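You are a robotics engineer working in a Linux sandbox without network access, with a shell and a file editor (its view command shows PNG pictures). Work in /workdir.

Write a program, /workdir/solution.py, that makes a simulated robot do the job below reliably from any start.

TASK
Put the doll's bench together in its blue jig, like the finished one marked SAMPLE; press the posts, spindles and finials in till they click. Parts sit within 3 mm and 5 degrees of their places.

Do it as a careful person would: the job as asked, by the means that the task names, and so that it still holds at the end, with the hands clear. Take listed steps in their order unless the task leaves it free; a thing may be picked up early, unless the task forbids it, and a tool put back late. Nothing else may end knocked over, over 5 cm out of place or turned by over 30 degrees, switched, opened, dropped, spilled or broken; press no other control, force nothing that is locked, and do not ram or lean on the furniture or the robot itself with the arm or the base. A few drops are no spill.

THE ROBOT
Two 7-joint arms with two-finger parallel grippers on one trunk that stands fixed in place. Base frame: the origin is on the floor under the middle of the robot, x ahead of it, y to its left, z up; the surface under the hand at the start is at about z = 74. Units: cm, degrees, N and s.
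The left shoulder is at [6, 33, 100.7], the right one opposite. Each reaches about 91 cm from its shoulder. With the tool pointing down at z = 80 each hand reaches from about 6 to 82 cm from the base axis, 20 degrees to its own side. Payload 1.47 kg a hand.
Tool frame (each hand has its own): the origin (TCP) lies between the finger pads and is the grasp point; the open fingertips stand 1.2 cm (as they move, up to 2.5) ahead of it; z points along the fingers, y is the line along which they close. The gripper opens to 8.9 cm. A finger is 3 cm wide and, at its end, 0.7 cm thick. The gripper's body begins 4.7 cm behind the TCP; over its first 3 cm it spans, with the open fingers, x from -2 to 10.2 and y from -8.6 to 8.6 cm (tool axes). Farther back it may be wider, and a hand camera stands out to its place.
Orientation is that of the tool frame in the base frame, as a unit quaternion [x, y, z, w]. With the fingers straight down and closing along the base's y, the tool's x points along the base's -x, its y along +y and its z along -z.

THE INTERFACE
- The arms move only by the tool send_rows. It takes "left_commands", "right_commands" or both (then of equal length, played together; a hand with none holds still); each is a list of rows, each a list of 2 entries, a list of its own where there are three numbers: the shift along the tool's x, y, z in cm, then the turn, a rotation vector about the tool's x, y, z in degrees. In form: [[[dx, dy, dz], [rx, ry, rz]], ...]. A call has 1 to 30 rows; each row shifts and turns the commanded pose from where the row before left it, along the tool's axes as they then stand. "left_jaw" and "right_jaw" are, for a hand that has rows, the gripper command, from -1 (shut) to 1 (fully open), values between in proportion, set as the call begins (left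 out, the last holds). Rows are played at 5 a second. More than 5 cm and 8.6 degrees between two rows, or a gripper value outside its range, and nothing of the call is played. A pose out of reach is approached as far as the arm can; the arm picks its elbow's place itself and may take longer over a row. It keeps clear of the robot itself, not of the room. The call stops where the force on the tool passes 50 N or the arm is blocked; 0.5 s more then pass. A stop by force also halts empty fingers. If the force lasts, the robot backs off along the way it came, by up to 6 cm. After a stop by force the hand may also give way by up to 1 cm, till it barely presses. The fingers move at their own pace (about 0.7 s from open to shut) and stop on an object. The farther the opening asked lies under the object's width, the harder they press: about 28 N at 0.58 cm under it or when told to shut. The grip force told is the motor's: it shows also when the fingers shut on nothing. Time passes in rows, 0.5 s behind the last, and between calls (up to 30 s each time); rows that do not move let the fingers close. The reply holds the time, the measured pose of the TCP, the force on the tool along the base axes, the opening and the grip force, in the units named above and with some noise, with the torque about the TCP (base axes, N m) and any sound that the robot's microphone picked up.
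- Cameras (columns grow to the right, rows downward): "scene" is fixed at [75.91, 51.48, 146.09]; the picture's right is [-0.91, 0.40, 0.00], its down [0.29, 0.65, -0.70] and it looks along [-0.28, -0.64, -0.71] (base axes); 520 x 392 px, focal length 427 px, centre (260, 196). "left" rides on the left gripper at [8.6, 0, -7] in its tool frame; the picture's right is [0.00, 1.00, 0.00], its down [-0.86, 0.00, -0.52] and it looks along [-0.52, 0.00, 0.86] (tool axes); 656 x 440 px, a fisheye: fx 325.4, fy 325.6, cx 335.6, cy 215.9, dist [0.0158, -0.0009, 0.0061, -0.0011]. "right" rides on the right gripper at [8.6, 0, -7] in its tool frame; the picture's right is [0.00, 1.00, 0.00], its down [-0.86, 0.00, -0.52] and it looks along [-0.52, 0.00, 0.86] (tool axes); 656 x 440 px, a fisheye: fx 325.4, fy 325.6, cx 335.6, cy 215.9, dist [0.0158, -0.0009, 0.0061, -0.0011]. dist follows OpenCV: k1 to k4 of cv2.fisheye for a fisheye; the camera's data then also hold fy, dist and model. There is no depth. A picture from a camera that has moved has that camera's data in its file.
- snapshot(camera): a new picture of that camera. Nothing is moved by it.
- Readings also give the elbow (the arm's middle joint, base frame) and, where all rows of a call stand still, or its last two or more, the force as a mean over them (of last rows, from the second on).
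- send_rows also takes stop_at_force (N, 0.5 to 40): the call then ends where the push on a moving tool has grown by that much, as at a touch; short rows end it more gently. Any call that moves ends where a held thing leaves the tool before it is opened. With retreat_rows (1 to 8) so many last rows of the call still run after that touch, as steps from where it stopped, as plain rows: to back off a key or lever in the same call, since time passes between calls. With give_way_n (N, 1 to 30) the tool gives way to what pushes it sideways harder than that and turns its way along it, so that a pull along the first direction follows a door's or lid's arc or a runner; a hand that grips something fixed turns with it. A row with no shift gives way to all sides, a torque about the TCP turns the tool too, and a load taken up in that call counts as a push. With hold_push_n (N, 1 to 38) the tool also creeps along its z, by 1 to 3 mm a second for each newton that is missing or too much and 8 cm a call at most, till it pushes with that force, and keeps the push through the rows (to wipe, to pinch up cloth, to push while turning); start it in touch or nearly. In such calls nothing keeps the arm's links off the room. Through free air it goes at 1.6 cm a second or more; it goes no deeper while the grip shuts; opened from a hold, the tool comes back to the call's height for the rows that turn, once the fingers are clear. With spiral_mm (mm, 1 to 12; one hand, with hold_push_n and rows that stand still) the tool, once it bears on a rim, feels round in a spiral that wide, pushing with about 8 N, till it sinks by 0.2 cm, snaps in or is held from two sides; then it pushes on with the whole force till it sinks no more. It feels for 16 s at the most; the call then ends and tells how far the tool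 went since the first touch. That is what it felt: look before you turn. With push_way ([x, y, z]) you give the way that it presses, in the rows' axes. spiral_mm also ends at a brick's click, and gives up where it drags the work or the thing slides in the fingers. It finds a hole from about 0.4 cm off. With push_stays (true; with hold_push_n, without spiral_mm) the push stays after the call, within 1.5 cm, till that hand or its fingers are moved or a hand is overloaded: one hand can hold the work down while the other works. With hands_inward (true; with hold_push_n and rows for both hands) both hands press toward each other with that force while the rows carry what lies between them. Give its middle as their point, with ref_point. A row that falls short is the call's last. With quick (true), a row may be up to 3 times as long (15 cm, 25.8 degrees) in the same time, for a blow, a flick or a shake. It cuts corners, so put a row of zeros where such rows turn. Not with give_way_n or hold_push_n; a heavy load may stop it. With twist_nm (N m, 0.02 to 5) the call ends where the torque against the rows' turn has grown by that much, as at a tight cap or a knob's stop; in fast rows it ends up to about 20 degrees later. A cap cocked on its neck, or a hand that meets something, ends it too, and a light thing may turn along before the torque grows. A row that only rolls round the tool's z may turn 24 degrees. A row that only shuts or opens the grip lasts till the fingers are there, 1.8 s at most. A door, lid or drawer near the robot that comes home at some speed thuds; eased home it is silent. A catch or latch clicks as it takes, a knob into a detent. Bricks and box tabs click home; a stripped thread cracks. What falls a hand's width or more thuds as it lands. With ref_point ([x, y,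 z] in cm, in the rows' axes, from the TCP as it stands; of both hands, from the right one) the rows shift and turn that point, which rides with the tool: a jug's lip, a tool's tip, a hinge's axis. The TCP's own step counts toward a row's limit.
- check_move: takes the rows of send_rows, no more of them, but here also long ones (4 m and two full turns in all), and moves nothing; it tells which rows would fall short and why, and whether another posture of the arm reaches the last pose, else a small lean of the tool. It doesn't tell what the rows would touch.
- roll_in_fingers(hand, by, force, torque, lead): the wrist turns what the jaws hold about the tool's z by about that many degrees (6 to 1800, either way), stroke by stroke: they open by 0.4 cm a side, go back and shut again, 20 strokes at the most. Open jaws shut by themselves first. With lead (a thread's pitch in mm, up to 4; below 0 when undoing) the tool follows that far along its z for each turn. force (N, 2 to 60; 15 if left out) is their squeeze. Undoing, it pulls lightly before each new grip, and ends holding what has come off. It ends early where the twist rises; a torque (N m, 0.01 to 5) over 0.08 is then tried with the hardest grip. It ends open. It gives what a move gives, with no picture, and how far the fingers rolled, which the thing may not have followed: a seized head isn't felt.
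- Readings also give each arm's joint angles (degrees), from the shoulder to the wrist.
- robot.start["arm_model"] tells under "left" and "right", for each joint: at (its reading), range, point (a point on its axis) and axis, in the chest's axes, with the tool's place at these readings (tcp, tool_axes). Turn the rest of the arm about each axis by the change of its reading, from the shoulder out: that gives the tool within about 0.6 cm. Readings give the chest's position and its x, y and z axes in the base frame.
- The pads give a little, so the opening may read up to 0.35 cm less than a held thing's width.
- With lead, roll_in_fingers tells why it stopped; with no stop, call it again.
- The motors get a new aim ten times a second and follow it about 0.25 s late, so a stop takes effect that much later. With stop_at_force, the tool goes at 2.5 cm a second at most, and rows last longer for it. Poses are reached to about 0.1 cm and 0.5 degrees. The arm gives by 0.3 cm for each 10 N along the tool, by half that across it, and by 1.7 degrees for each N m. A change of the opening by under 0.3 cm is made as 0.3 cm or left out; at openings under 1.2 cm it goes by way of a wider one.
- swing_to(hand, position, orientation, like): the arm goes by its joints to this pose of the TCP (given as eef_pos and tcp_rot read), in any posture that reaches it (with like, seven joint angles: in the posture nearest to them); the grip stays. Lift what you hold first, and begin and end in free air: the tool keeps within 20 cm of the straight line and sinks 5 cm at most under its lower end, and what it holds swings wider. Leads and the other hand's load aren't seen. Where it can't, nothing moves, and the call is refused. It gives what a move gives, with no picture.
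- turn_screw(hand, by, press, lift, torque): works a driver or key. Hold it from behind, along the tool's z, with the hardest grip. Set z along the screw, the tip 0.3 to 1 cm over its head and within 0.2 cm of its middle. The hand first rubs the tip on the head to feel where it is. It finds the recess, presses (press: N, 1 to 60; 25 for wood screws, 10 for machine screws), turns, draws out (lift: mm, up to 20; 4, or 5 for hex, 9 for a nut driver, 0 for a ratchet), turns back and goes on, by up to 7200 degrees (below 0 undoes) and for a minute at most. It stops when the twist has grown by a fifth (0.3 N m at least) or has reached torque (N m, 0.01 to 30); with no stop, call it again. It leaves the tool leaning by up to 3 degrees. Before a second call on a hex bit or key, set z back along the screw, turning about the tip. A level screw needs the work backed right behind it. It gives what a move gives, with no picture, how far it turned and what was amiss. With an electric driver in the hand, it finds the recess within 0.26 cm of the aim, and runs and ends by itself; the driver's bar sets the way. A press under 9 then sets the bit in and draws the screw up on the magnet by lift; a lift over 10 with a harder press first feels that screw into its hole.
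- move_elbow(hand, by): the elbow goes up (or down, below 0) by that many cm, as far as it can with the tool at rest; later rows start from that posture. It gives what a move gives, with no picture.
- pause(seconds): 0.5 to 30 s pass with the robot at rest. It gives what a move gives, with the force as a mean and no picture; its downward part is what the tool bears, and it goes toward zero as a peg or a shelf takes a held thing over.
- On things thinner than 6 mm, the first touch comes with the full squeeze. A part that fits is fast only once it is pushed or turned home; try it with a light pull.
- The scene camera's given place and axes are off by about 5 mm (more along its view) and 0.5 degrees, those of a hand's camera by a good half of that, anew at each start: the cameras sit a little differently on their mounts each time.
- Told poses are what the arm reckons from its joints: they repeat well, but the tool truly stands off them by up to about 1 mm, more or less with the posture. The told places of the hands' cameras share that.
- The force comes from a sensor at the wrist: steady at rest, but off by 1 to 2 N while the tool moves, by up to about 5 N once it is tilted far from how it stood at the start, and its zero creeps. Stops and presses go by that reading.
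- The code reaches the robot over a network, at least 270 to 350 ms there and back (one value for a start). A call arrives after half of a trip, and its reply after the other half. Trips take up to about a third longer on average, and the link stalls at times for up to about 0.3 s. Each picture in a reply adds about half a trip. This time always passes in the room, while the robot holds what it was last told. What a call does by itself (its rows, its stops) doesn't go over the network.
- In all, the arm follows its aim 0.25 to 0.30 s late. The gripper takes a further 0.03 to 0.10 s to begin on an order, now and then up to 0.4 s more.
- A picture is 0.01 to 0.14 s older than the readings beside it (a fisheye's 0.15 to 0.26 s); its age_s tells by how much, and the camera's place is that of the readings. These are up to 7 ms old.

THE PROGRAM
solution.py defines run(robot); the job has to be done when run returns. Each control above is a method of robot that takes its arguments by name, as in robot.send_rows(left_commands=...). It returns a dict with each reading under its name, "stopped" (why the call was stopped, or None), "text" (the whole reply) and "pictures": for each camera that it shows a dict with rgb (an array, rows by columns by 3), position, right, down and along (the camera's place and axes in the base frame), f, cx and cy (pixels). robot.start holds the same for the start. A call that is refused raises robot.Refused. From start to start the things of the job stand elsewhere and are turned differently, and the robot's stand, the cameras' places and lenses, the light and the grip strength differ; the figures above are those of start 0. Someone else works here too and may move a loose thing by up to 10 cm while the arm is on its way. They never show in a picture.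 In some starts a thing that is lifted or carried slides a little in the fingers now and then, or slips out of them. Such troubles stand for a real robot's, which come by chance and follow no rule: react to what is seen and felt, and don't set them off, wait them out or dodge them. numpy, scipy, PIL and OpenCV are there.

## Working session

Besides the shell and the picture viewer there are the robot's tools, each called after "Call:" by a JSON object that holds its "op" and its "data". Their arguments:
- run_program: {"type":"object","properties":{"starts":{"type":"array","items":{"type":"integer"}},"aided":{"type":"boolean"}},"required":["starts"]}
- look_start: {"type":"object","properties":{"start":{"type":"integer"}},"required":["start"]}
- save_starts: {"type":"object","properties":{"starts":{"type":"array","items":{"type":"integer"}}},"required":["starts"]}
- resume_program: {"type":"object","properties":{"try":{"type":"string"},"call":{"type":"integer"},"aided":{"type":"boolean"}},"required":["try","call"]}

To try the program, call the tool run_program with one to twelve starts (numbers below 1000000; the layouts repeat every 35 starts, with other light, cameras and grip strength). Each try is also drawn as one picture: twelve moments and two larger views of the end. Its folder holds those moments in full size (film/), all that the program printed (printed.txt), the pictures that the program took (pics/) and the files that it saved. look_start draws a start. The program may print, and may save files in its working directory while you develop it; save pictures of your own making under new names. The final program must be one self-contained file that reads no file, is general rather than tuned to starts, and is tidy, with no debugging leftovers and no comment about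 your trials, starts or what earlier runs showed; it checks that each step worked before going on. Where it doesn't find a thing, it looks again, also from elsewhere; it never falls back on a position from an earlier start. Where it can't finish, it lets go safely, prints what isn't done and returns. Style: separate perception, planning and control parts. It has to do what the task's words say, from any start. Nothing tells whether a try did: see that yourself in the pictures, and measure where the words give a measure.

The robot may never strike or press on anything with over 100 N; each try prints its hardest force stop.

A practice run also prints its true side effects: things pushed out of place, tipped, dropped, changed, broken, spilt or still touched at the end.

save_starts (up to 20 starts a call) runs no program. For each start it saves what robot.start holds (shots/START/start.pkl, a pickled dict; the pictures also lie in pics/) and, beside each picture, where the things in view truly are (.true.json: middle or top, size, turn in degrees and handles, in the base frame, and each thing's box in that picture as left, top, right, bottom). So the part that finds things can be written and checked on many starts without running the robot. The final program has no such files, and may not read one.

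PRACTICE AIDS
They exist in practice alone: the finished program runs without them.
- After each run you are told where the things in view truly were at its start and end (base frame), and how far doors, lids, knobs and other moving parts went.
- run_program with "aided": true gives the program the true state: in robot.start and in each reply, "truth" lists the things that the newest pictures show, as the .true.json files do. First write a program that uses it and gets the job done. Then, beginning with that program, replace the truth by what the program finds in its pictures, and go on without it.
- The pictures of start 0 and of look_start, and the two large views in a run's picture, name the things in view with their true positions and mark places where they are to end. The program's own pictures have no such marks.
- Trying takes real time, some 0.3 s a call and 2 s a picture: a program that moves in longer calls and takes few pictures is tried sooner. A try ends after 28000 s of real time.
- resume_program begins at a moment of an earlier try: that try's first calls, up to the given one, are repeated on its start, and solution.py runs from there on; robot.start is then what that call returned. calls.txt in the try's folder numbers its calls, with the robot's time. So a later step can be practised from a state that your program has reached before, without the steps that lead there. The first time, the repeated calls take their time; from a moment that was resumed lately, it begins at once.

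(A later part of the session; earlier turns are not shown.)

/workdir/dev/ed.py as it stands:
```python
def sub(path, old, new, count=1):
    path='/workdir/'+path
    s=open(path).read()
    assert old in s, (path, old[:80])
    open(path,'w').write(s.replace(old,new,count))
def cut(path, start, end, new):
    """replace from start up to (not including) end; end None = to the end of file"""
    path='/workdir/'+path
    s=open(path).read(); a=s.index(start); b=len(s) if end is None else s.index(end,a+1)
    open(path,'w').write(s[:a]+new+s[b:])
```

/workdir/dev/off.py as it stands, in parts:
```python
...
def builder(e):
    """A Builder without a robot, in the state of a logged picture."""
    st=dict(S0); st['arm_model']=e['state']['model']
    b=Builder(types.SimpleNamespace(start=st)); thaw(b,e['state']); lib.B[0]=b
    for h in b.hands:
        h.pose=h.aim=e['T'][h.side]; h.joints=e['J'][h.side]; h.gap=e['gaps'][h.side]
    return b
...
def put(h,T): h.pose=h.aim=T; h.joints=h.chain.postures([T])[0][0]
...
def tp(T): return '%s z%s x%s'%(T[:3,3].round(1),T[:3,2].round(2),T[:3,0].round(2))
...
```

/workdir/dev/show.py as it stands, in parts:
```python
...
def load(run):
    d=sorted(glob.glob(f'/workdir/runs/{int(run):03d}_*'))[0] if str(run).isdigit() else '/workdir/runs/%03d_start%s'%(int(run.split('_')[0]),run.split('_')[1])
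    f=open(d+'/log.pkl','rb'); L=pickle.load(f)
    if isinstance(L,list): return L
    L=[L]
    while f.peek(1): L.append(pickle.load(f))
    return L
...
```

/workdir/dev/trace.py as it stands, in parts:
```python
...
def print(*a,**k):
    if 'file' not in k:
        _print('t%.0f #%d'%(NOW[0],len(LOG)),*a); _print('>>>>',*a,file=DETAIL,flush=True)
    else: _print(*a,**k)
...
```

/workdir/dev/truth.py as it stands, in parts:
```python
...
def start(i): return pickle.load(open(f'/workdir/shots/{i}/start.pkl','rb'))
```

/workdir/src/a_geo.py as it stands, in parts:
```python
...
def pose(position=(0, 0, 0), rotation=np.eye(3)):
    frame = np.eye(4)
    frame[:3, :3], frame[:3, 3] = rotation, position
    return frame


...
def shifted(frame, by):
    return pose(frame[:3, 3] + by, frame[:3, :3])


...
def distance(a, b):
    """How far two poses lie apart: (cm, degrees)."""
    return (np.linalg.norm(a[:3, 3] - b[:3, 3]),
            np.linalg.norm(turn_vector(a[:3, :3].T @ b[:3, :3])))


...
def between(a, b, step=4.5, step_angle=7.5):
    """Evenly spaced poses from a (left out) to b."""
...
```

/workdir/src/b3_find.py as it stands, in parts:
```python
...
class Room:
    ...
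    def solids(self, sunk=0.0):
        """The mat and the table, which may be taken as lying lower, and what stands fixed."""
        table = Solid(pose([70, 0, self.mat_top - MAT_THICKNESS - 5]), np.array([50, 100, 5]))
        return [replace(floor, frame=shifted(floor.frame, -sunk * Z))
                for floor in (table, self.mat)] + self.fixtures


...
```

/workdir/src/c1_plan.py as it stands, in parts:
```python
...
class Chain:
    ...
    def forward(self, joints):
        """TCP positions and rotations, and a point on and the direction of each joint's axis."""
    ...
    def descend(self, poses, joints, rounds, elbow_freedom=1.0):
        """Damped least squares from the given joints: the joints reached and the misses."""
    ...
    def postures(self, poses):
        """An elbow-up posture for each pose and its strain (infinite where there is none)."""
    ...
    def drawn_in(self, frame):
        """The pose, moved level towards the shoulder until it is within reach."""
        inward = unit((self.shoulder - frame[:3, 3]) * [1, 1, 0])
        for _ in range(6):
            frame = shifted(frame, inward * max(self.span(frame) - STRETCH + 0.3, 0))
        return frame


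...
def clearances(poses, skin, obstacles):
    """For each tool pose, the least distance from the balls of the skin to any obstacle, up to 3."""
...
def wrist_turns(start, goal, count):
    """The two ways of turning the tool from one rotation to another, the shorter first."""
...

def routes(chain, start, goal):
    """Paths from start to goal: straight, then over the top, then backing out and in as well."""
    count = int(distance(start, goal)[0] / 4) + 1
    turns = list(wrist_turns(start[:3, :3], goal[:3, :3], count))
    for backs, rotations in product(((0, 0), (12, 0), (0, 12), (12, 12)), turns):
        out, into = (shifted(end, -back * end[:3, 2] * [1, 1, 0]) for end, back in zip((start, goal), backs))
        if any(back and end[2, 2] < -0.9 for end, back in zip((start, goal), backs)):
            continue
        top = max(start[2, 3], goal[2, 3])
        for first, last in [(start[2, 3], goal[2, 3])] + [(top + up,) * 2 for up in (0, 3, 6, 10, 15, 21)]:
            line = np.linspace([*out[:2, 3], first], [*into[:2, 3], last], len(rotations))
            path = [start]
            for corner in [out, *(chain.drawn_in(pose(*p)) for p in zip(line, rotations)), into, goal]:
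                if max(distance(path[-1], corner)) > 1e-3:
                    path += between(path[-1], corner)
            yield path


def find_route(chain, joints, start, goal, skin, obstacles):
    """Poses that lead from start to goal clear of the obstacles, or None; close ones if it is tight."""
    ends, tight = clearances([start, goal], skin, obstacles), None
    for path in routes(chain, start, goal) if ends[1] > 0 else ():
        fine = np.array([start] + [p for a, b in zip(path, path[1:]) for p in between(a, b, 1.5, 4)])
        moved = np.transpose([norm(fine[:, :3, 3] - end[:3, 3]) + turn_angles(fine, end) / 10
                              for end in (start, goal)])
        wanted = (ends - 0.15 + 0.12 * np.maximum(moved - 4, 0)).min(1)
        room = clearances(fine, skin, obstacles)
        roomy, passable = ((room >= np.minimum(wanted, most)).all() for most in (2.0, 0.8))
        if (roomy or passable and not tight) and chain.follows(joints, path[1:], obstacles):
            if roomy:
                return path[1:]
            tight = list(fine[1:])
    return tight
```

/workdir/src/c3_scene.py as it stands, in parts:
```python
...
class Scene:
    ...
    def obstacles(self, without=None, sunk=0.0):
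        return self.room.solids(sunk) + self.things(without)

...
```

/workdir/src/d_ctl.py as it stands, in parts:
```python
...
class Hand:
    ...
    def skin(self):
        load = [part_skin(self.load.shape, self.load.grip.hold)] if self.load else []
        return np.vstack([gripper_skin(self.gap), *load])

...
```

```bash
cd /workdir; tail -75 runs/028_start143/detail.txt | cut -c1-230 | head -60; echo ======; tail -90 runs/028_start147/detail.txt | cut -c1-230 | head -80
```

```text
      picture 1 survey left
      l t21.8 n6 p[45.52 11.33 97.  ] e[ 0.02 -0.01 -0.11] a[ 0.  -0.1  0. ] F[-0.2  0.4 -0.3] g8.87   
      picture 2 survey left
      l t24.8 n8 p[71.61 11.35 96.91] e[ 0.11  0.01 -0.2 ] a[ 0.1 -0.   0. ] F[-0.4  0.5 -0.1] g8.87   
      picture 3 survey left
      l t28.5 n11 p[ 83.88  14.77 100.4 ] e[ 0.06  0.04 -0.07] a[-0.   0.  -0.1] F[-0.2  0.  -0.2] g8.87   
      picture 4 survey left
      l t31.3 n6 p[69.23 25.26 96.94] e[ 0.07 -0.04 -0.17] a[-0.  -0.2  0.1] F[-0.1 -0.2 -0.2] g8.87   
      picture 5 survey left
      l t34.1 n6 p[69.22 43.33 96.92] e[ 0.06  0.03 -0.19] a[-0.  -0.1  0.1] F[ 0.   0.2 -0.1] g8.87   
      picture 6 survey left
      l t37.0 n7 p[ 56.06  55.03 100.51] e[ 0.05  0.02 -0.19] a[-0.1 -0.1 -0. ] F[ 0.   0.  -0.2] g8.87   
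      r t39.3 n6 p[ 43.65 -44.5   97.13] e[-0.01  0.    0.02] a[-0.1  0.1  0.1] F[ 0.   0.  -0.4] g8.87   
      picture 7 survey right
      r t42.1 n7 p[ 45.49 -28.29  97.04] e[-0.01  0.05 -0.07] a[-0.1 -0.  -0. ] F[-0.3  0.3  0. ] g8.87   
      picture 8 survey right
      r t44.9 n6 p[ 45.5  -11.29  97.08] e[ 0.    0.05 -0.03] a[-0.1 -0.  -0. ] F[-0.2  0.  -0.2] g8.87   
      picture 9 survey right
      r t48.1 n8 p[ 71.59 -11.28  97.03] e[ 0.09  0.06 -0.08] a[-0.1 -0.  -0. ] F[-0.2  0.3  0.1] g8.87   
      picture 10 survey right
      r t51.8 n11 p[ 83.85 -14.68 100.49] e[0.03 0.05 0.02] a[0.2 0.1 0. ] F[-0.2  0.1 -0.1] g8.87   
      picture 11 survey right
      r t54.4 n6 p[ 69.15 -25.24  97.01] e[-0.01  0.06 -0.1 ] a[-0.1 -0.1 -0.1] F[-0.1  0.1 -0.3] g8.87   
      picture 12 survey right
      r t57.2 n6 p[ 69.18 -43.25  97.04] e[ 0.02  0.05 -0.07] a[-0.1  0.   0. ] F[-0.1  0.1  0. ] g8.87   
      picture 13 survey right
      r t60.0 n7 p[ 55.99 -54.97 100.72] e[0.   0.02 0.02] a[-0.2 -0.1  0. ] F[-0.2  0.  -0.1] g8.87   
      l t79.6 n15 p[65.43  2.03 90.33] e[ 0.08  0.01 -0.16] a[ 0.1 -0.   0. ] F[ 0.   0.3 -0.3] g8.87   
      picture 14 calib left
      l t85.1 n20 p[68.07  4.85 89.92] e[ 0.11  0.02 -0.16] a[ 0.1 -0.1  0.1] F[-0.1  0.3 -0.2] g8.87   
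      picture 15 calib left
      l t92.7 n30 p[64.99 -0.4  89.94] e[ 0.06  0.01 -0.14] a[-0.1 -0.1 -0.2] F[ 0.2  0.5 -0.1] g8.87   
      l t95.2 n8 p[64.29 -1.62 89.96] e[ 0.07  0.02 -0.12] a[ 0.2 -0.2 -0.4] F[ 0.3  0.1 -0.1] g8.87   
      picture 16 calib left
      l t100.0 n16 p[70.48  9.5  86.48] e[ 0.13  0.06 -0.15] a[ 0.   0.1 -0.2] F[-0.2  0.  -0.2] g8.87   
      picture 17 calib left
      l t107.4 n30 p[62.3  -4.53 86.52] e[ 0.06  0.08 -0.11] a[-0.1  0.  -0.1] F[ 0.2  0.3 -0.6] g8.87   
      l t109.1 n4 p[61.45 -5.98 86.54] e[ 0.02  0.03 -0.09] a[-0.1  0.  -0.2] F[0.  0.5 0.2] g8.87   
      picture 18 calib left
      l t114.1 n18 p[ 56.21  55.   100.55] e[ 0.2  -0.01 -0.15] a[-0.4 -0.1 -0.1] F[ 0.   0.5 -0.2] g8.87   
      r t121.0 n16 p[65.75 -0.62 90.12] e[ 0.05  0.12 -0.05] a[-0.1  0.1 -0.1] F[ 0.   0.2 -0.1] g8.87   
      picture 19 calib right
      r t126.4 n20 p[64.6   2.98 89.72] e[ 0.03  0.06 -0.04] a[ 0.2  0.1 -0. ] F[ 0.1  0.3 -0.3] g8.87   
      picture 20 calib right
      r t134.1 n30 p[67.65 -2.27 89.77] e[0.05 0.05 0.01] a[-0.1  0.1 -0.3] F[0.1 0.5 0. ] g8.87   
      r t136.5 n8 p[68.36 -3.5  89.66] e[ 0.06  0.05 -0.1 ] a[-0.2  0.1 -0.2] F[ 0.   0.5 -0.4] g8.87   
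      picture 21 calib right
      r t141.3 n16 p[61.84  7.41 86.33] e[0.07 0.11 0.02] a[-0.1  0.  -0.3] F[-0.1  0.4 -0.5] g8.87   
      picture 22 calib right
      r t150.0 n29 p[62.6  -9.01 82.6 ] e[-0.01  0.09 -0.08] a[-0.1 -0.2 -0.3] F[-0.3  0.7 -0.9] g8.87   
      picture 23 calib right
>>>> Setback: the right hand found no way back
      r t161.1 n7 p[62.6  -9.03 86.19] e[ 0.   -0.02  0.09] a[-0.1  0.1 -0. ] F[-0.2  0.6 -1. ] g8.87 [12]  
>>>> Setback: the right hand found no way back
      r t176.3 n7 p[62.58 -9.07 89.67] e[-0.02 -0.04 -0.02] a[0. 0. 0.] F[-0.3  0.7 -0.8] g8.87 [12]  
>>>> Setback: the right hand found no way back
      r t190.5 n7 p[62.6  -9.01 93.25] e[0.02 0.06 0.08] a[0. 0. 0.] F[-0.1  0.7 -1.1] g8.87 [12]  
>>>> Setback: the right hand found no way back
      r t203.5 n7 p[62.6  -9.02 96.71] e[ 0.   -0.01 -0.04] a[0. 0. 0.] F[ 0.1  0.7 -1. ] g8.87 [12]  
>>>> Setback: the right hand found no way back
======
  push [-0.4 -0.2 11.9] [ 0.09 -0.03 -0.09] False
      l t1160.9 n4 p[69.24  2.36 98.86] e[0.3  0.08 1.59] a[-0.5 -0.4  0.5] F[-0.6  0.  16.6] g0.00   snap
  push [-0.6  0.  15.5] [ 0.07 -0.02 -0.2 ] True
      l t1162.8 n5 p[ 69.2    2.45 101.15] e[ 0.15  0.22 -0.06] a[0.1 0.7 0.6] F[ 0.1 -1.2 -0.1] g0.00   
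      r t1164.4 n4 p[ 70.17 -14.29  98.3 ] e[-0.09 -0.04 -0.84] a[-0.5  0.5 -0.1] F[ 1.7  1.1 -0.1] g0.00   
      r t1165.9 n3 p[ 70.17 -14.28  98.32] e[-0.09 -0.03 -0.82] a[-0.5  0.5 -0.1] F[1.6 1.2 0. ] g0.00   
      r t1167.3 n3 p[ 70.29 -14.24  99.17] e[0.03 0.01 0.03] a[ 0.1  0.3 -0. ] F[ 1.5  0.7 -0.1] g0.00   
STEP 42 t1167.3
PICK t1167 ('finial', 'right', array([ 61.4, -47.4,  75.7]), 'cost 1.1 lean 0', 14)
      l t1171.4 n15 p[ 55.67  55.06 100.95] e[-0.35  0.06  0.24] a[-0.   0.8  0.5] F[-0.5 -0.1  0.6] g0.00   
      l t1172.9 n3 p[ 55.66  55.05 100.94] e[-0.36  0.05  0.23] a[-0.   0.8  0.5] F[-0.5 -0.3  0.4] g0.00   
      l t1174.3 n3 p[ 55.99  55.02 100.72] e[-0.03  0.02  0.01] a[ 0.3  0.1 -0. ] F[-0.5 -0.7  0.4] g0.00   
      r t1176.0 n1 p[ 70.28 -14.24  99.17] e[0.02 0.01 0.03] a[ 0.1  0.3 -0. ] F[ 1.5  1.1 -0.4] g8.88 [1.0]  
      r t1180.2 n16 p[ 57.98 -48.35  81.85] e[-0.   -0.   -0.11] a[0.3 0.1 0.2] F[ 1.6  1.  -0.3] g8.88   
      picture 132 study right
      r t1185.8 n21 p[ 61.3  -48.16  82.77] e[ 0.1  -0.05 -0.08] a[ 0.1 -0.   0.2] F[ 1.1  1.3 -0.6] g8.88   
      picture 133 study right
  refit study moved [-0.02  0.    0.01] turn 2.1 sup 0.86 n151
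PICK t1186 ('finial', 'right', array([ 61.4, -47.4,  75.7]), 'cost 1.1 lean 0', 14)
      r t1188.4 n1 p[ 61.27 -48.14  82.79] e[ 0.07 -0.03 -0.06] a[0.2 0.3 0.2] F[ 1.1  1.3 -0.5] g2.76 [-0.38426966292134834]  
      r t1192.7 n17 p[ 60.47 -47.16  80.99] e[ 0.06 -0.04 -0.06] a[0.1 0.1 0.3] F[ 1.3  1.1 -0.4] g2.76   
      picture 134 recheck right
  refit recheck moved [-0.04 -0.02  0.  ] turn 0.4 sup 0.96 n80
      r t1194.4 n2 p[ 60.46 -47.16  80.48] e[ 0.09 -0.02 -0.08] a[0.1 0.1 0.2] F[1.4 1.1 0.1] g2.76   
      r t1197.8 n12 p[ 60.45 -47.13  77.51] e[0.08 0.01 0.35] a[0.1 0.1 0.2] F[0.9 1.  0.2] g2.76 [3.5] row 12 (right hand): F; row's line, as far along as the tool got 
      r t1198.9 n1 p[ 60.55 -47.2   77.63] e[ 0.1  -0.07  0.04] a[0. 0. 0.] F[ 1.1  0.8 -0.2] g2.76   
      r t1200.1 n1 p[ 60.54 -47.21  77.62] e[ 0.09 -0.08  0.03] a[0. 0. 0.] F[ 1.2  1.  -0.3] g1.48 [-1.0]  
      r t1201.8 n4 p[ 60.5  -47.17  81.16] e[ 0.05 -0.04  0.07] a[0.2 0.3 0. ] F[ 1.5  1.2 -0.2] g1.48   
STEP 43 t1201.8
      r t1208.7 n29 p[ 69.01 -19.83  98.96] e[ 0.06 -0.1   0.08] a[0.2 0.2 0.2] F[-1.2  1.1 -1.5] g1.48   
      l t1210.3 n1 p[ 56.    55.02 100.72] e[-0.02  0.02  0.01] a[ 0.3  0.1 -0. ] F[-0.3 -0.4  0.3] g8.88 [1.0]  
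      l t1215.6 n20 p[ 53.88 -18.07  97.64] e[ 0.01 -0.   -0.34] a[ 0.2  0.2 -0. ] F[-0.4 -1.5  0.2] g8.88   
  watch True lean 90 ray [ 22.   0. -12.]
      picture 135 measure right
      picture 136 measure left
  measure views 2 base 0.84 n1075 [67.46 -8.07 76.7 ] yaw -90.0 tilt 0.2 part 0.47 n68 rel [0.09 0.04 2.98] yaw 165.2 tilt 0.7 rival 0 ['0.47', '0.48']
  miss [[-0.05, 0.09, -1.88]]
      r t1219.3 n7 p[ 69.05 -19.85  97.21] e[ 0.11 -0.1   0.14] a[ 0.   0.  -0.2] F[-1.4  1.2 -0.9] g1.48   
      r t1221.8 n8 p[ 68.9  -19.69  97.15] e[ 0.08 -0.03  0.08] a[ 0.  0. -0.] F[-1.2  1.  -1.2] g1.48   
      r t1224.2 n8 p[ 68.94 -19.73  97.16] e[ 0.08 -0.01  0.09] a[ 0.  0. -0.] F[-1.3  1.  -1.3] g1.48   
      picture 137 measure right
      picture 138 measure left
  measure views 2 base 0.84 n1157 [67.48 -8.09 76.69] yaw -89.9 tilt 0.1 part 0.26 n38 rel [-0.55  0.14  0.91] yaw 165.2 tilt 0.9 rival 1 ['0.17', '0.26']
      r t1227.2 n3 p[ 68.93 -19.73  99.11] e[ 0.07 -0.01  0.04] a[ 0.  0. -0.] F[-1.5  1.  -1.2] g1.48   
      l t1232.1 n20 p[ 56.    55.07 100.64] e[-0.02  0.07 -0.07] a[0.1 0.2 0.1] F[-0.1 -0.6  0.1] g8.88   
      r t1239.4 n30 p[ 68.05 -17.55 102.16] e[ 0.05 -0.02  0.09] a[ 0.1 -0.  -0. ] F[-0.1  0.2 -0.8] g1.48   
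      r t1241.7 n7 p[ 67.9  -17.18  98.81] e[ 0.05 -0.03  0.05] a[0.2 0.1 0.3] F[-0.6 -0.1 -0.3] g1.48   
      l t1246.6 n18 p[ 56.58 -10.77 110.32] e[ 0.03 -0.15 -0.21] a[0.2 0.  0. ] F[-0.3 -1.4 -0.6] g8.88   
  watch True lean 91 ray [ 13.  -8. -27.]
      picture 139 measure right
      picture 140 measure left
  measure views 2 base 0.86 n283 [67.48 -7.97 76.71] yaw -89.9 tilt 0.1 part 0.84 n124 rel [0.15 0.1  2.89] yaw 60.2 tilt 0.6 rival 0 ['0.84', '0.82']
  miss [[-0.1, 0.15, -1.79]]
      r t1250.2 n7 p[ 67.89 -17.07  97.13] e[ 0.07 -0.02  0.09] a[ 0.2  0.  -0.2] F[-0.3  0.2 -0.3] g1.48   
      r t1252.7 n8 p[ 67.83 -17.05  97.12] e[ 0.09 -0.02  0.08] a[ 0.2  0.  -0. ] F[-0.6  0.2  0. ] g1.48   
      picture 141 measure right
      picture 142 measure left
  measure views 2 base 0.88 n390 [67.47 -7.96 76.73] yaw -90.0 tilt 0.2 part 0.58 n102 rel [-0.07 -0.02  1.11] yaw 60.3 tilt 0.3 rival 0 ['0.58', '0.61']
  miss [[0.02, -0.06, -0.01]]
      r t1256.8 n13 p[ 67.84 -17.1   96.11] e[ 0.1  -0.07  0.89] a[ 0.2  0.  -0.2] F[-0.6  0.5  1. ] g1.48 [3] row 11 (right hand): F; row's line, as far along as the tool got 
  lower 3 N depth 0.69 [-0.6  0.5  1. ] False
      r t1258.5 n1 p[ 67.83 -17.1   96.09] e[ 0.09 -0.07 -0.02] a[ 0.2  0.  -0.2] F[-0.5  0.4  0. ] g2.92 [-0.33932584269662913]  
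      r t1260.1 n4 p[ 67.85 -17.06  99.58] e[ 0.11 -0.03 -0.03] a[ 0.2  0.  -0. ] F[-0.4  0.5 -0.3] g2.92   
      picture 143 judge right
      picture 144 judge left
  judge views 2 base 0.86 n215 [67.49 -7.99 76.72] yaw -89.9 tilt 0.0 part 0.87 n103 rel [-0.01 -0.01  0.14] yaw -0.1 tilt 0.1 rival 0 ['0.87', '0.59']
STEP 44 t1260.1
PRESS t1260 right cost 2.5 lean 10 30
      l t1267.9 n21 p[ 55.99  54.95 100.69] e[-0.03 -0.05 -0.02] a[ 0.   0.1 -0. ] F[-0.2 -0.8  0.4] g8.88   
      r t1269.4 n1 p[ 67.85 -17.06  99.57] e[ 0.11 -0.03 -0.04] a[ 0.2  0.  -0.2] F[-0.3  0.2 -0.3] g0.00 [-1.0]  
>>>> Setback: the right hand found no way back
      r t1281.2 n7 p[ 67.88 -17.09 103.07] e[ 0.03 -0.03  0.  ] a[0. 0. 0.] F[-0.8  0.  -0.2] g0.00 [12]  
>>>> Setback: the right hand found no way back
>>>> Setback: the right hand found no way back
>>>> Setback: the right hand found no way back
>>>> Setback: the right hand found no way back
>>>> Setback: the right hand found no way back
>>>> Setback: the right hand found no way back
>>>> Setback: the right hand found no way back
>>>> Setback: the right hand found no way back
```

View /workdir/runs/028_start147/film.png

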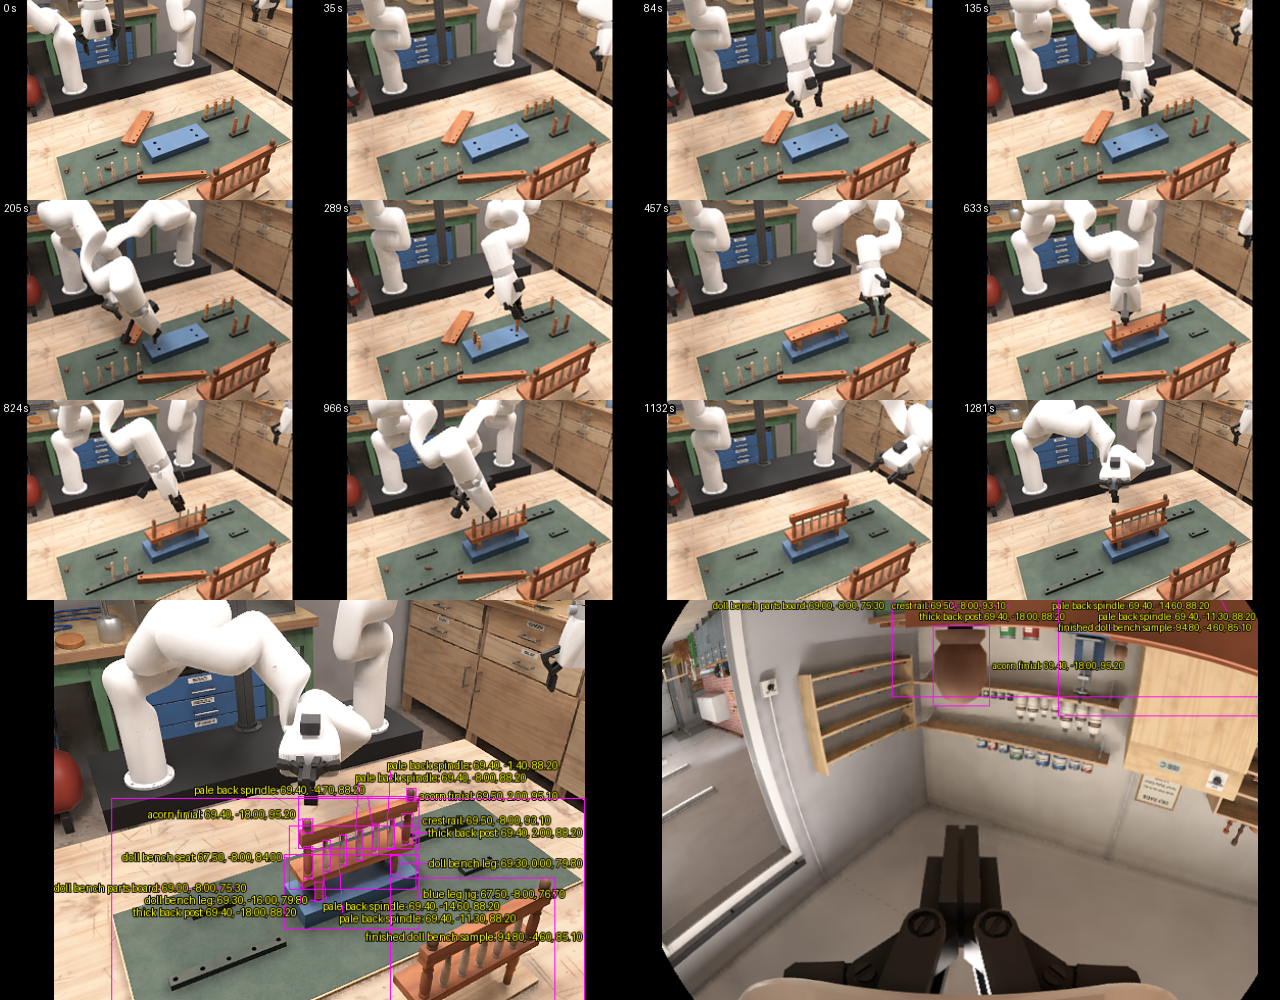

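```bash
cd /workdir/dev && cat > t35.py <<'EOF'
from off import *
for run in ('28_143','28_147'):
    L=load(run); e=L[-1]; b=builder(e); h=b.hands[1]; s=b.scene
    print(run,tp(h.pose),np.degrees(h.joints).round(0),np.degrees(h.chain.low).round(),np.degrees(h.chain.high).round())
    print('ideal',np.degrees(h.chain.postures([h.pose])[0]).round(),h.chain.postures([h.pose])[1], 'rest',np.degrees(h.chain.postures([h.rest])[0]).round())
    for k in range(-6,0): print('   ',L[k]['tag'],np.degrees(L[k]['J']['right']).round(), tp(L[k]['T']['right']))
    put(h.other,h.other.rest); obs=b.lookout.obstacles()+h.other.solids()
    aside = [h.chain.drawn_in(pose(h.rest[:3, 3] + [x, 0, 6], h.aim[:3, :3])) for x in (0, -12)]
    for goal in [h.rest]+aside:
        print('goal',tp(goal),clearances([h.pose,goal],h.skin(),obs))
        for n,path in enumerate(routes(h.chain,h.pose,goal)):
            if n%7 not in (0,3): continue
            j=h.joints; why=None
            for i,f in enumerate(path[1:]):
                (j,),(m,)=h.chain.descend(f[None],j[None],20)
                if m>0.8 or abs(j[6])>max(abs(h.joints[6])+0.05,np.radians(154)) or abs(j[4])>np.radians(150): why=(i,len(path),round(m,1),np.degrees(j).round()); break
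            print('   ',n,'room %.1f'%clearances(path,h.skin(),obs).min(),why)
EOF
OMP_NUM_THREADS=1 python3 t35.py
```

```text
28_143 [62.6 -9.  82.6] z[ 0.47  0.81 -0.36] x[0.18 0.31 0.93] [-17.  55.  20. 108. -75. -47.  13.] [-170. -111. -170.    2. -170.  -90. -170.] [170. 113. 170. 176. 170. 173. 170.]
ideal [[  6.  53.  -6. 106. -66. -63.  23.]] [0.15] rest [[-25.  14.   1.  93.  -0.  73. -54.]]
    calib [-18.  14.  -6.  94.   1.  73. -55.] [ 56.  -55.  100.7] z[ 0. -0. -1.] x[ 0.87  0.5  -0.  ]
    calib [21. 35. 10. 84. -7. 48.  2.] [65.8 -0.6 90.1] z[ 0.21  0.12 -0.97] x[0.84 0.48 0.24]
    calib [ 24.  43.  21.  72. -38.  64. -95.] [64.6  3.  89.7] z[ 0.31 -0.18 -0.93] x[-0.81  0.47 -0.36]
    calib [22. 43. -3. 70. 25. 62. 99.] [68.4 -3.5 89.7] z[-0.    0.35 -0.93] x[-0.   -0.93 -0.35]
    calib [ 64.  58. -26.  61. -29.  70. 106.] [61.8  7.4 86.3] z[ 0.53 -0.54 -0.66] x[ 0.46 -0.47  0.76]
    calib [-17.  55.  20. 108. -75. -47.  13.] [62.6 -9.  82.6] z[ 0.47  0.81 -0.36] x[0.18 0.31 0.93]
goal [ 56.  -55.  100.7] z[ 0.  0. -1.] x[0.87 0.5  0.  ] [1.99 3.  ]
    0 room 2.0 (11, 15, np.float64(0.0), array([ -13.,   50.,  -25.,   44., -151.,  -89.,  115.]))
    3 room 2.0 (14, 23, np.float64(0.2), array([ -14.,   42.,   -8.,   43., -151.,  -90.,  121.]))
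    7 room 2.0 (30, 55, np.float64(0.0), array([ -21.,   36.,    5.,   78., -151.,  -62.,  -99.]))
    10 room 2.0 (27, 63, np.float64(0.0), array([ -25.,   31.,   21.,   68., -151.,  -68.,  -30.]))
    14 room 2.0 (14, 18, np.float64(0.0), array([ -14.,   49.,  -26.,   47., -151.,  -88.,  113.]))
    17 room 2.0 (17, 26, np.float64(0.0), array([ -19.,   38.,   -6.,   50., -152.,  -89.,  116.]))
    21 room 2.0 (33, 58, np.float64(0.0), array([ -27.,   34.,    6.,   82., -151.,  -63., -105.]))
    24 room 2.0 (33, 66, np.float64(0.0), array([ -32.,   28.,   18.,   71., -151.,  -74.,  -56.]))
goal [ 56.  -55.  106.7] z[ 0.47  0.81 -0.36] x[0.18 0.31 0.93] [1.99 3.  ]
    0 room 2.0 (12, 15, np.float64(1.8), array([ -50.,   55.,   13.,   51., -124.,  -90.,   73.]))
    3 room 2.0 (18, 24, np.float64(2.0), array([ -48.,   50.,   19.,   46., -126.,  -90.,   85.]))
    7 room 1.9 (16, 50, np.float64(0.0), array([-32.,  43.,  15., 106., -99., -59., 160.]))
    10 room 2.0 (17, 59, np.float64(0.0), array([ -19.,   22.,    9.,   91., -107.,  -63.,  155.]))
    14 room 2.0 (15, 18, np.float64(2.0), array([ -51.,   56.,   16.,   49., -126.,  -90.,   74.]))
    17 room 2.0 (20, 27, np.float64(1.1), array([ -48.,   44.,   14.,   57., -121.,  -90.,   79.]))
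    21 room 2.0 (19, 53, np.float64(0.0), array([ -32.,   41.,    5.,  109., -101.,  -69.,  157.]))
    24 room 2.0 (21, 62, np.float64(0.0), array([ -28.,   19.,    7.,   97., -108.,  -73.,  156.]))
    28 room 2.0 (10, 18, np.float64(1.1), array([ -53.,   50.,    9.,   67., -122.,  -90.,   60.]))
    31 room 2.0 (16, 27, np.float64(1.5), array([ -53.,   42.,   18.,   62., -124.,  -90.,   77.]))
    35 room 1.9 (16, 53, np.float64(0.0), array([ -34.,   42.,   12.,  108., -101.,  -63.,  159.]))
    38 room 2.0 (18, 62, np.float64(0.0), array([ -23.,   21.,    8.,   93., -107.,  -67.,  160.]))
    42 room 2.0 (13, 21, np.float64(1.5), array([ -58.,   53.,   15.,   63., -127.,  -90.,   63.]))
    45 room 2.0 (18, 30, np.float64(1.3), array([ -54.,   38.,   16.,   68., -122.,  -90.,   73.]))
    49 room 2.0 (19, 56, np.float64(0.0), array([ -34.,   41.,    1.,  110., -104.,  -73.,  156.]))
    52 room 2.0 (21, 65, np.float64(0.0), array([ -31.,   18.,    5.,   98., -109.,  -76.,  155.]))
goal [ 44.  -55.  106.7] z[ 0.47  0.81 -0.36] x[0.18 0.31 0.93] [1.99 3.  ]
    0 room 2.0 (12, 15, np.float64(1.4), array([ -63.,   35.,   13.,   89., -125.,  -90.,   53.]))
    3 room 2.0 (17, 24, np.float64(1.2), array([ -54.,   24.,   11.,   91., -119.,  -90.,   63.]))
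    7 room 1.9 (17, 50, np.float64(0.0), array([-37.,  37.,  16., 118., -99., -60., 161.]))
    10 room 2.0 (18, 59, np.float64(0.0), array([ -22.,   17.,   10.,  100., -105.,  -65.,  158.]))
    14 room 2.0 (14, 18, np.float64(1.0), array([ -56.,   33.,    5.,   95., -121.,  -90.,   48.]))
    17 room 2.0 (19, 27, np.float64(1.2), array([ -53.,   23.,    9.,   93., -118.,  -90.,   62.]))
    21 room 2.0 (20, 53, np.float64(0.0), array([ -35.,   35.,    4.,  119., -102.,  -70.,  159.]))
    24 room 2.0 (22, 62, np.float64(0.0), array([ -31.,   13.,    6.,  105., -108.,  -75.,  160.]))
    28 room 2.0 (21, 32, np.float64(0.9), array([ -64.,   37.,   11.,   92., -127.,  -90.,   47.]))
    31 room 2.0 (15, 27, np.float64(1.4), array([ -55.,   22.,   10.,   94., -119.,  -90.,   62.]))
    35 room 1.9 (17, 53, np.float64(0.0), array([ -39.,   36.,   12.,  119., -102.,  -64.,  160.]))
    38 room 2.0 (18, 62, np.float64(0.0), array([ -25.,   15.,    9.,  102., -106.,  -68.,  156.]))
    42 room 2.0 (12, 21, np.float64(1.0), array([ -58.,   36.,    3.,   97., -124.,  -90.,   42.]))
    45 room 2.0 (17, 30, np.float64(1.7), array([ -56.,   21.,   10.,   95., -119.,  -90.,   61.]))
    49 room 2.0 (20, 56, np.float64(0.0), array([ -37.,   36.,   -0.,  119., -106.,  -74.,  158.]))
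    52 room 2.0 (22, 65, np.float64(0.0), array([ -33.,   13.,    4.,  106., -109.,  -78.,  159.]))
28_147 [ 67.8 -17.1  99.6] z[ 0.87 -0.5   0.  ] x[ 0.  0. -1.] [ 30.  51.   9.  90.  67. -80. 142.] [-170. -111. -170.    2. -170.  -90. -170.] [170. 113. 170. 176. 170. 173. 170.]
ideal [[  36.   23.   -4.  115. -111.   70.  -38.]] [1.04] rest [[-25.  14.   1.  93.  -0.  73. -54.]]
    measure [ 31.  52.   8.  90.  66. -81. 143.] [ 67.9 -17.2  98.8] z[ 0.87 -0.49  0.01] x[ 0.01 -0.01 -1.  ]
    measure [ 31.  52.   8.  90.  66. -81. 143.] [ 67.9 -17.2  98.8] z[ 0.87 -0.49  0.01] x[ 0.01 -0.01 -1.  ]
    measure [ 31.  54.   8.  90.  66. -81. 144.] [ 67.8 -17.   97.1] z[ 0.87 -0.5   0.  ] x[ 0.  0. -1.]
    measure [ 31.  54.   8.  90.  66. -81. 144.] [ 67.8 -17.   97.1] z[ 0.87 -0.5   0.  ] x[ 0.  0. -1.]
    judge [ 30.  51.   9.  90.  67. -80. 142.] [ 67.8 -17.1  99.6] z[ 0.87 -0.5   0.  ] x[ 0.  0. -1.]
    judge [ 30.  51.   9.  90.  67. -80. 142.] [ 67.8 -17.1  99.6] z[ 0.87 -0.5   0.  ] x[ 0.  0. -1.]
goal [ 56.  -55.  100.7] z[ 0.  0. -1.] x[0.87 0.5  0.  ] [1.6 3. ]
    0 room 1.2 (3, 30, np.float64(0.0), array([ 22.,  37.,  15., 105.,  72., -71., 156.]))
    3 room 1.6 (20, 34, np.float64(0.0), array([-16.,  21.,  21.,  76., 153., -60., 119.]))
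    7 room 0.3 (34, 45, np.float64(0.0), array([ -34.,   33.,   39.,   71.,  149.,  -67., -156.]))
    10 room 1.6 (31, 49, np.float64(0.0), array([ -24.,   24.,   31.,   73.,  150.,  -64., -124.]))
    14 room 1.6 (4, 33, np.float64(0.0), array([ 36.,  39.,  14., 110.,  78., -85., 154.]))
    17 room 1.6 (22, 37, np.float64(0.0), array([ -1.,  10.,   7.,  91., 155., -53., 121.]))
    21 room 1.6 (31, 48, np.float64(0.0), array([ -11.,   13.,   15.,   97.,  153.,  -47., -111.]))
    24 room 1.6 (31, 52, np.float64(0.0), array([ -3.,   9.,  10.,  92., 153., -53., -99.]))
goal [ 56.  -55.  106.7] z[ 0.87 -0.5   0.  ] x[ 0.  0. -1.] [1.6 3. ]
    0 room 1.6 (2, 12, np.float64(0.0), array([ 22.,  36.,   7., 117.,  59., -79., 155.]))
    3 room 1.6 (9, 17, np.float64(0.0), array([ 10.,   7.,   1., 137.,  47., -64., 155.]))
    7 room 1.6 (1, 50, np.float64(0.0), array([ 28.,  48.,  11.,  95.,  65., -81., 158.]))
    10 room 1.6 (6, 55, np.float64(0.0), array([ 26.,  33.,  13.,  95.,  70., -75., 158.]))
    14 room 1.6 (4, 15, np.float64(0.0), array([ 34.,  35.,   9., 120.,  71., -87., 154.]))
    17 room 1.6 (13, 20, np.float64(0.0), array([ 14.,   0.,  -5., 146.,  44., -64., 158.]))
    21 room 1.6 (3, 53, np.float64(0.0), array([ 40.,  44.,  11., 104.,  75., -90., 155.]))
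    24 room 1.6 (9, 58, np.float64(0.0), array([ 36.,  27.,  14., 106.,  77., -85., 161.]))
    28 room 1.6 (2, 15, np.float64(0.0), array([ 24.,  34.,   9., 121.,  61., -82., 156.]))
    31 room 1.6 (10, 20, np.float64(0.0), array([ 14.,  -7.,   3., 154.,  51., -68., 155.]))
    35 room 1.6 (1, 53, np.float64(0.0), array([ 28.,  48.,  11.,  96.,  65., -81., 158.]))
    38 room 1.6 (6, 58, np.float64(0.0), array([ 26.,  32.,  13.,  96.,  70., -76., 158.]))
    42 room 1.6 (4, 18, np.float64(0.0), array([ 36.,  35.,  11., 121.,  73., -89., 155.]))
    45 room 1.6 (14, 23, np.float64(0.0), array([ 18., -15.,  -3., 162.,  50., -68., 155.]))
    49 room 1.6 (3, 56, np.float64(0.0), array([ 40.,  44.,  11., 104.,  76., -90., 155.]))
    52 room 1.6 (9, 61, np.float64(0.0), array([ 37.,  26.,  14., 107.,  78., -86., 161.]))
goal [ 44.  -55.  106.7] z[ 0.87 -0.5   0.  ] x[ 0.  0. -1.] [1.6 3. ]
    0 room 1.6 (2, 13, np.float64(0.0), array([ 23.,  34.,   8., 122.,  60., -81., 156.]))
    3 room 1.6 (9, 18, np.float64(0.0), array([ 14.,  -2.,   4., 149.,  52., -68., 154.]))
    7 room 1.6 (1, 50, np.float64(0.0), array([ 28.,  48.,  11.,  96.,  65., -81., 158.]))
    10 room 1.6 (6, 55, np.float64(0.0), array([ 26.,  32.,  13.,  98.,  70., -76., 159.]))
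    14 room 1.6 (4, 16, np.float64(0.0), array([ 36.,  34.,  10., 122.,  73., -89., 156.]))
    17 room 1.6 (13, 21, np.float64(0.0), array([ 20., -12.,  -1., 159.,  53., -69., 154.]))
    21 room 1.6 (3, 53, np.float64(0.0), array([ 40.,  44.,  11., 105.,  75., -90., 155.]))
    24 room 1.6 (9, 58, np.float64(0.0), array([ 36.,  25.,  14., 108.,  78., -86., 162.]))
    28 room 1.6 (2, 16, np.float64(0.0), array([ 25.,  32.,  10., 125.,  63., -84., 157.]))
    31 room 1.6 (13, 21, np.float64(4.6), array([ 21., -51.,  -5., 176.,  57., -61., 137.]))
    35 room 1.6 (1, 53, np.float64(0.0), array([ 28.,  48.,  11.,  97.,  65., -82., 159.]))
    38 room 1.6 (6, 58, np.float64(0.0), array([ 26.,  31.,  14.,  99.,  71., -77., 159.]))
    42 room 1.6 (4, 19, np.float64(0.0), array([ 38.,  34.,  11., 124.,  75., -90., 156.]))
    45 room 1.6 (15, 24, np.float64(1.1), array([ 27., -41.,   0., 176.,  65., -68., 142.]))
    49 room 1.6 (3, 56, np.float64(0.0), array([ 40.,  44.,  11., 105.,  76., -90., 155.]))
    52 room 1.6 (9, 61, np.float64(0.0), array([ 37.,  25.,  14., 108.,  79., -87., 162.]))
```

```bash
cd /workdir/dev && python3 - <<'EOF'
from ed import *
p='src/c1_plan.py'
cut(p,'def routes(chain, start, goal):','def find_route(','''def through(corners):
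    """A path from the first of these poses through the others."""
    path = corners[:1]
    for corner in corners[1:]:
        if max(distance(path[-1], corner)) > 1e-3:
            path += between(path[-1], corner)
    return path


def routes(chain, joints, start, goal):
    """Paths from start to goal: straight, over the top, backing out and in, and with all joints turning evenly."""
    ends = [[shifted(end, -back * end[:3, 2] * [1, 1, 0]) for end, back in zip((start, goal), backs)]
            for backs in ((0, 0), (12, 0), (0, 12), (12, 12))
            if not any(back and end[2, 2] < -0.9 for end, back in zip((start, goal), backs))]
    turns = list(wrist_turns(start[:3, :3], goal[:3, :3], int(distance(start, goal)[0] / 4) + 1))
    top = max(start[2, 3], goal[2, 3])
    levels = [(start[2, 3], goal[2, 3])] + [(top + up,) * 2 for up in (0, 3, 6, 10, 15, 21)]
    for (out, into), rotations, (first, last) in product(ends, turns, levels):
        line = np.linspace([*out[:2, 3], first], [*into[:2, 3], last], len(rotations))
        yield through([start, out, *(chain.drawn_in(pose(*p)) for p in zip(line, rotations)), into, goal])
    for (out, into), level in product(ends, levels):
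        raised = [chain.drawn_in(pose([*end[:2, 3], z], end[:3, :3])) for end, z in zip((out, into), level)]
        (first,), _ = chain.descend(raised[0][None], joints[None], 20)
        (last,), (strain,) = chain.postures(raised[1:])
        if np.isfinite(strain):
            postures = np.linspace(first, last, int(np.degrees(np.abs(last - first).max()) / 4) + 2)[1:-1]
            yield through([start, out, raised[0], *map(pose, *chain.forward(postures)[:2]), raised[1], into, goal])


''')
sub(p,"for path in routes(chain, start, goal) if","for path in routes(chain, joints, start, goal) if")
EOF
sed -n '/^def cut/,/^$/p' ed.py; grep -n "def find_route" -B3 ../src/c1_plan.py
cat > t35.py <<'EOF'
from off import *
for run in ('28_143','28_147'):
    L=load(run); e=L[-1]; b=builder(e); h=b.hands[1]; s=b.scene
    put(h.other,h.other.rest); obs=b.lookout.obstacles()+h.other.solids(); t=time.time()
    path=find_route(h.chain,h.joints,h.pose,h.rest,h.skin(),obs); print(run,time.time()-t,path and len(path))
    j=h.joints
    for f in path[::4]:
        (j,),(m,)=h.chain.descend(f[None],j[None],20); print('  ',tp(f),np.degrees(j).round(),round(m,2),clearances([f],h.skin(),obs))
EOF
OMP_NUM_THREADS=1 python3 t35.py
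```

```text
def cut(path, start, end, new):
    """replace from start up to (not including) end; end None = to the end of file"""
    path='/workdir/'+path
    s=open(path).read(); a=s.index(start); b=len(s) if end is None else s.index(end,a+1)
    open(path,'w').write(s[:a]+new+s[b:])
306-            yield through([start, out, raised[0], *map(pose, *chain.forward(postures)[:2]), raised[1], into, goal])
307-
308-
309:def find_route(chain, joints, start, goal, skin, obstacles):
28_143 1.206308364868164 35
   [62.6 -9.  86.2] z[ 0.47  0.81 -0.36] x[0.18 0.31 0.93] [-18.  50.  21. 109. -77. -46.  18.] 0.0 [3.]
   [ 62.6  -9.  100.7] z[ 0.47  0.81 -0.36] x[0.18 0.31 0.93] [-20.  32.  24. 105. -93. -45.  49.] 0.0 [3.]
   [ 71.4 -16.9 101.2] z[ 0.73  0.54 -0.42] x[0.17 0.46 0.87] [-21.  30.  21. 103. -81. -29.  35.] 0.0 [3.]
   [ 76.8 -27.3 101.8] z[ 0.84  0.21 -0.49] x[0.3  0.58 0.76] [-20.  28.  15.  98. -81. -14.  35.] 0.0 [3.]
   [ 78.2 -38.2 102.1] z[ 0.81 -0.09 -0.58] x[0.5  0.61 0.61] [-39.  29.  36.  98. -74.  10.  18.] 0.0 [3.]
   [ 75.8 -47.7 101.8] z[ 0.66 -0.3  -0.69] x[0.71 0.56 0.43] [-44.  27.  38.  96. -61.  26.   4.] 0.0 [3.]
   [ 70.8 -54.2 101.1] z[ 0.45 -0.37 -0.81] x[0.84 0.48 0.24] [-49.  25.  41.  95. -49.  41. -10.] 0.0 [3.]
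   [ 64.7 -57.1 100.3] z[ 0.23 -0.31 -0.92] x[0.9  0.43 0.09] [-56.  23.  45.  94. -36.  55. -23.] 0.0 [3.]
   [ 58.7 -56.4 100.2] z[ 0.06 -0.12 -0.99] x[ 0.89  0.46 -0.  ] [-63.  21.  49.  93. -23.  68. -36.] 0.0 [3.]
28_147 1.463291883468628 51
   [ 67.8 -17.1 103.1] z[ 0.87 -0.5   0.  ] x[ 0.  0. -1.] [ 30.  47.   9.  90.  68. -79. 137.] 0.0 [3.]
   [ 72.  -18.  107.6] z[ 0.92 -0.39 -0.04] x[-0.11 -0.17 -0.98] [ 28.  41.   8.  89.  66. -67. 121.] 0.0 [3.]
   [ 76.7 -19.1 108.9] z[ 0.96 -0.25 -0.09] x[-0.2  -0.43 -0.88] [ 24.  38.   5.  89.  60. -52. 106.] 0.0 [3.]
   [ 80.2 -20.3 110.1] z[ 0.98 -0.12 -0.15] x[-0.19 -0.69 -0.7 ] [ 22.  36.   1.  89.  53. -38.  93.] 0.0 [3.]
   [ 82.6 -21.8 111. ] z[ 0.97 -0.   -0.23] x[-0.1  -0.89 -0.45] [ 18.  33.  -2.  89.  42. -24.  83.] 0.0 [3.]
   [ 83.8 -23.7 111.3] z[ 0.94  0.1  -0.32] x[ 0.05 -0.99 -0.15] [  9.  31.   2.  90.  23. -13.  77.] 0.0 [3.]
   [ 83.8 -26.4 111. ] z[ 0.89  0.16 -0.43] x[ 0.25 -0.96  0.15] [-8. 29. 16. 89.  6. -1. 65.] 0.0 [3.]
   [ 82.5 -29.9 110.2] z[ 0.81  0.19 -0.56] x[ 0.46 -0.8   0.39] [-23.  29.  30.  87.  -2.  12.  48.] 0.0 [3.]
   [ 79.9 -34.1 109. ] z[ 0.7   0.18 -0.69] x[ 0.66 -0.55  0.52] [-33.  28.  38.  86.  -6.  26.  28.] 0.0 [3.]
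   [ 76.  -39.1 107.7] z[ 0.56  0.15 -0.81] x[ 0.82 -0.24  0.52] [-42.  27.  43.  85.  -8.  41.   9.] 0.0 [3.]
   [ 70.7 -44.5 106.7] z[ 0.4   0.09 -0.91] x[0.91 0.05 0.4 ] [-49.  25.  46.  84. -10.  55.  -9.] 0.0 [3.]
   [ 64.  -50.  106.3] z[ 0.21  0.04 -0.98] x[0.93 0.3  0.21] [-56.  22.  47.  84. -12.  70. -27.] 0.0 [3.]
   [ 56.  -55.  106.7] z[-0.  0. -1.] x[0.87 0.5  0.  ] [-62.  19.  48.  83. -14.  84. -45.] 0.0 [3.]
```

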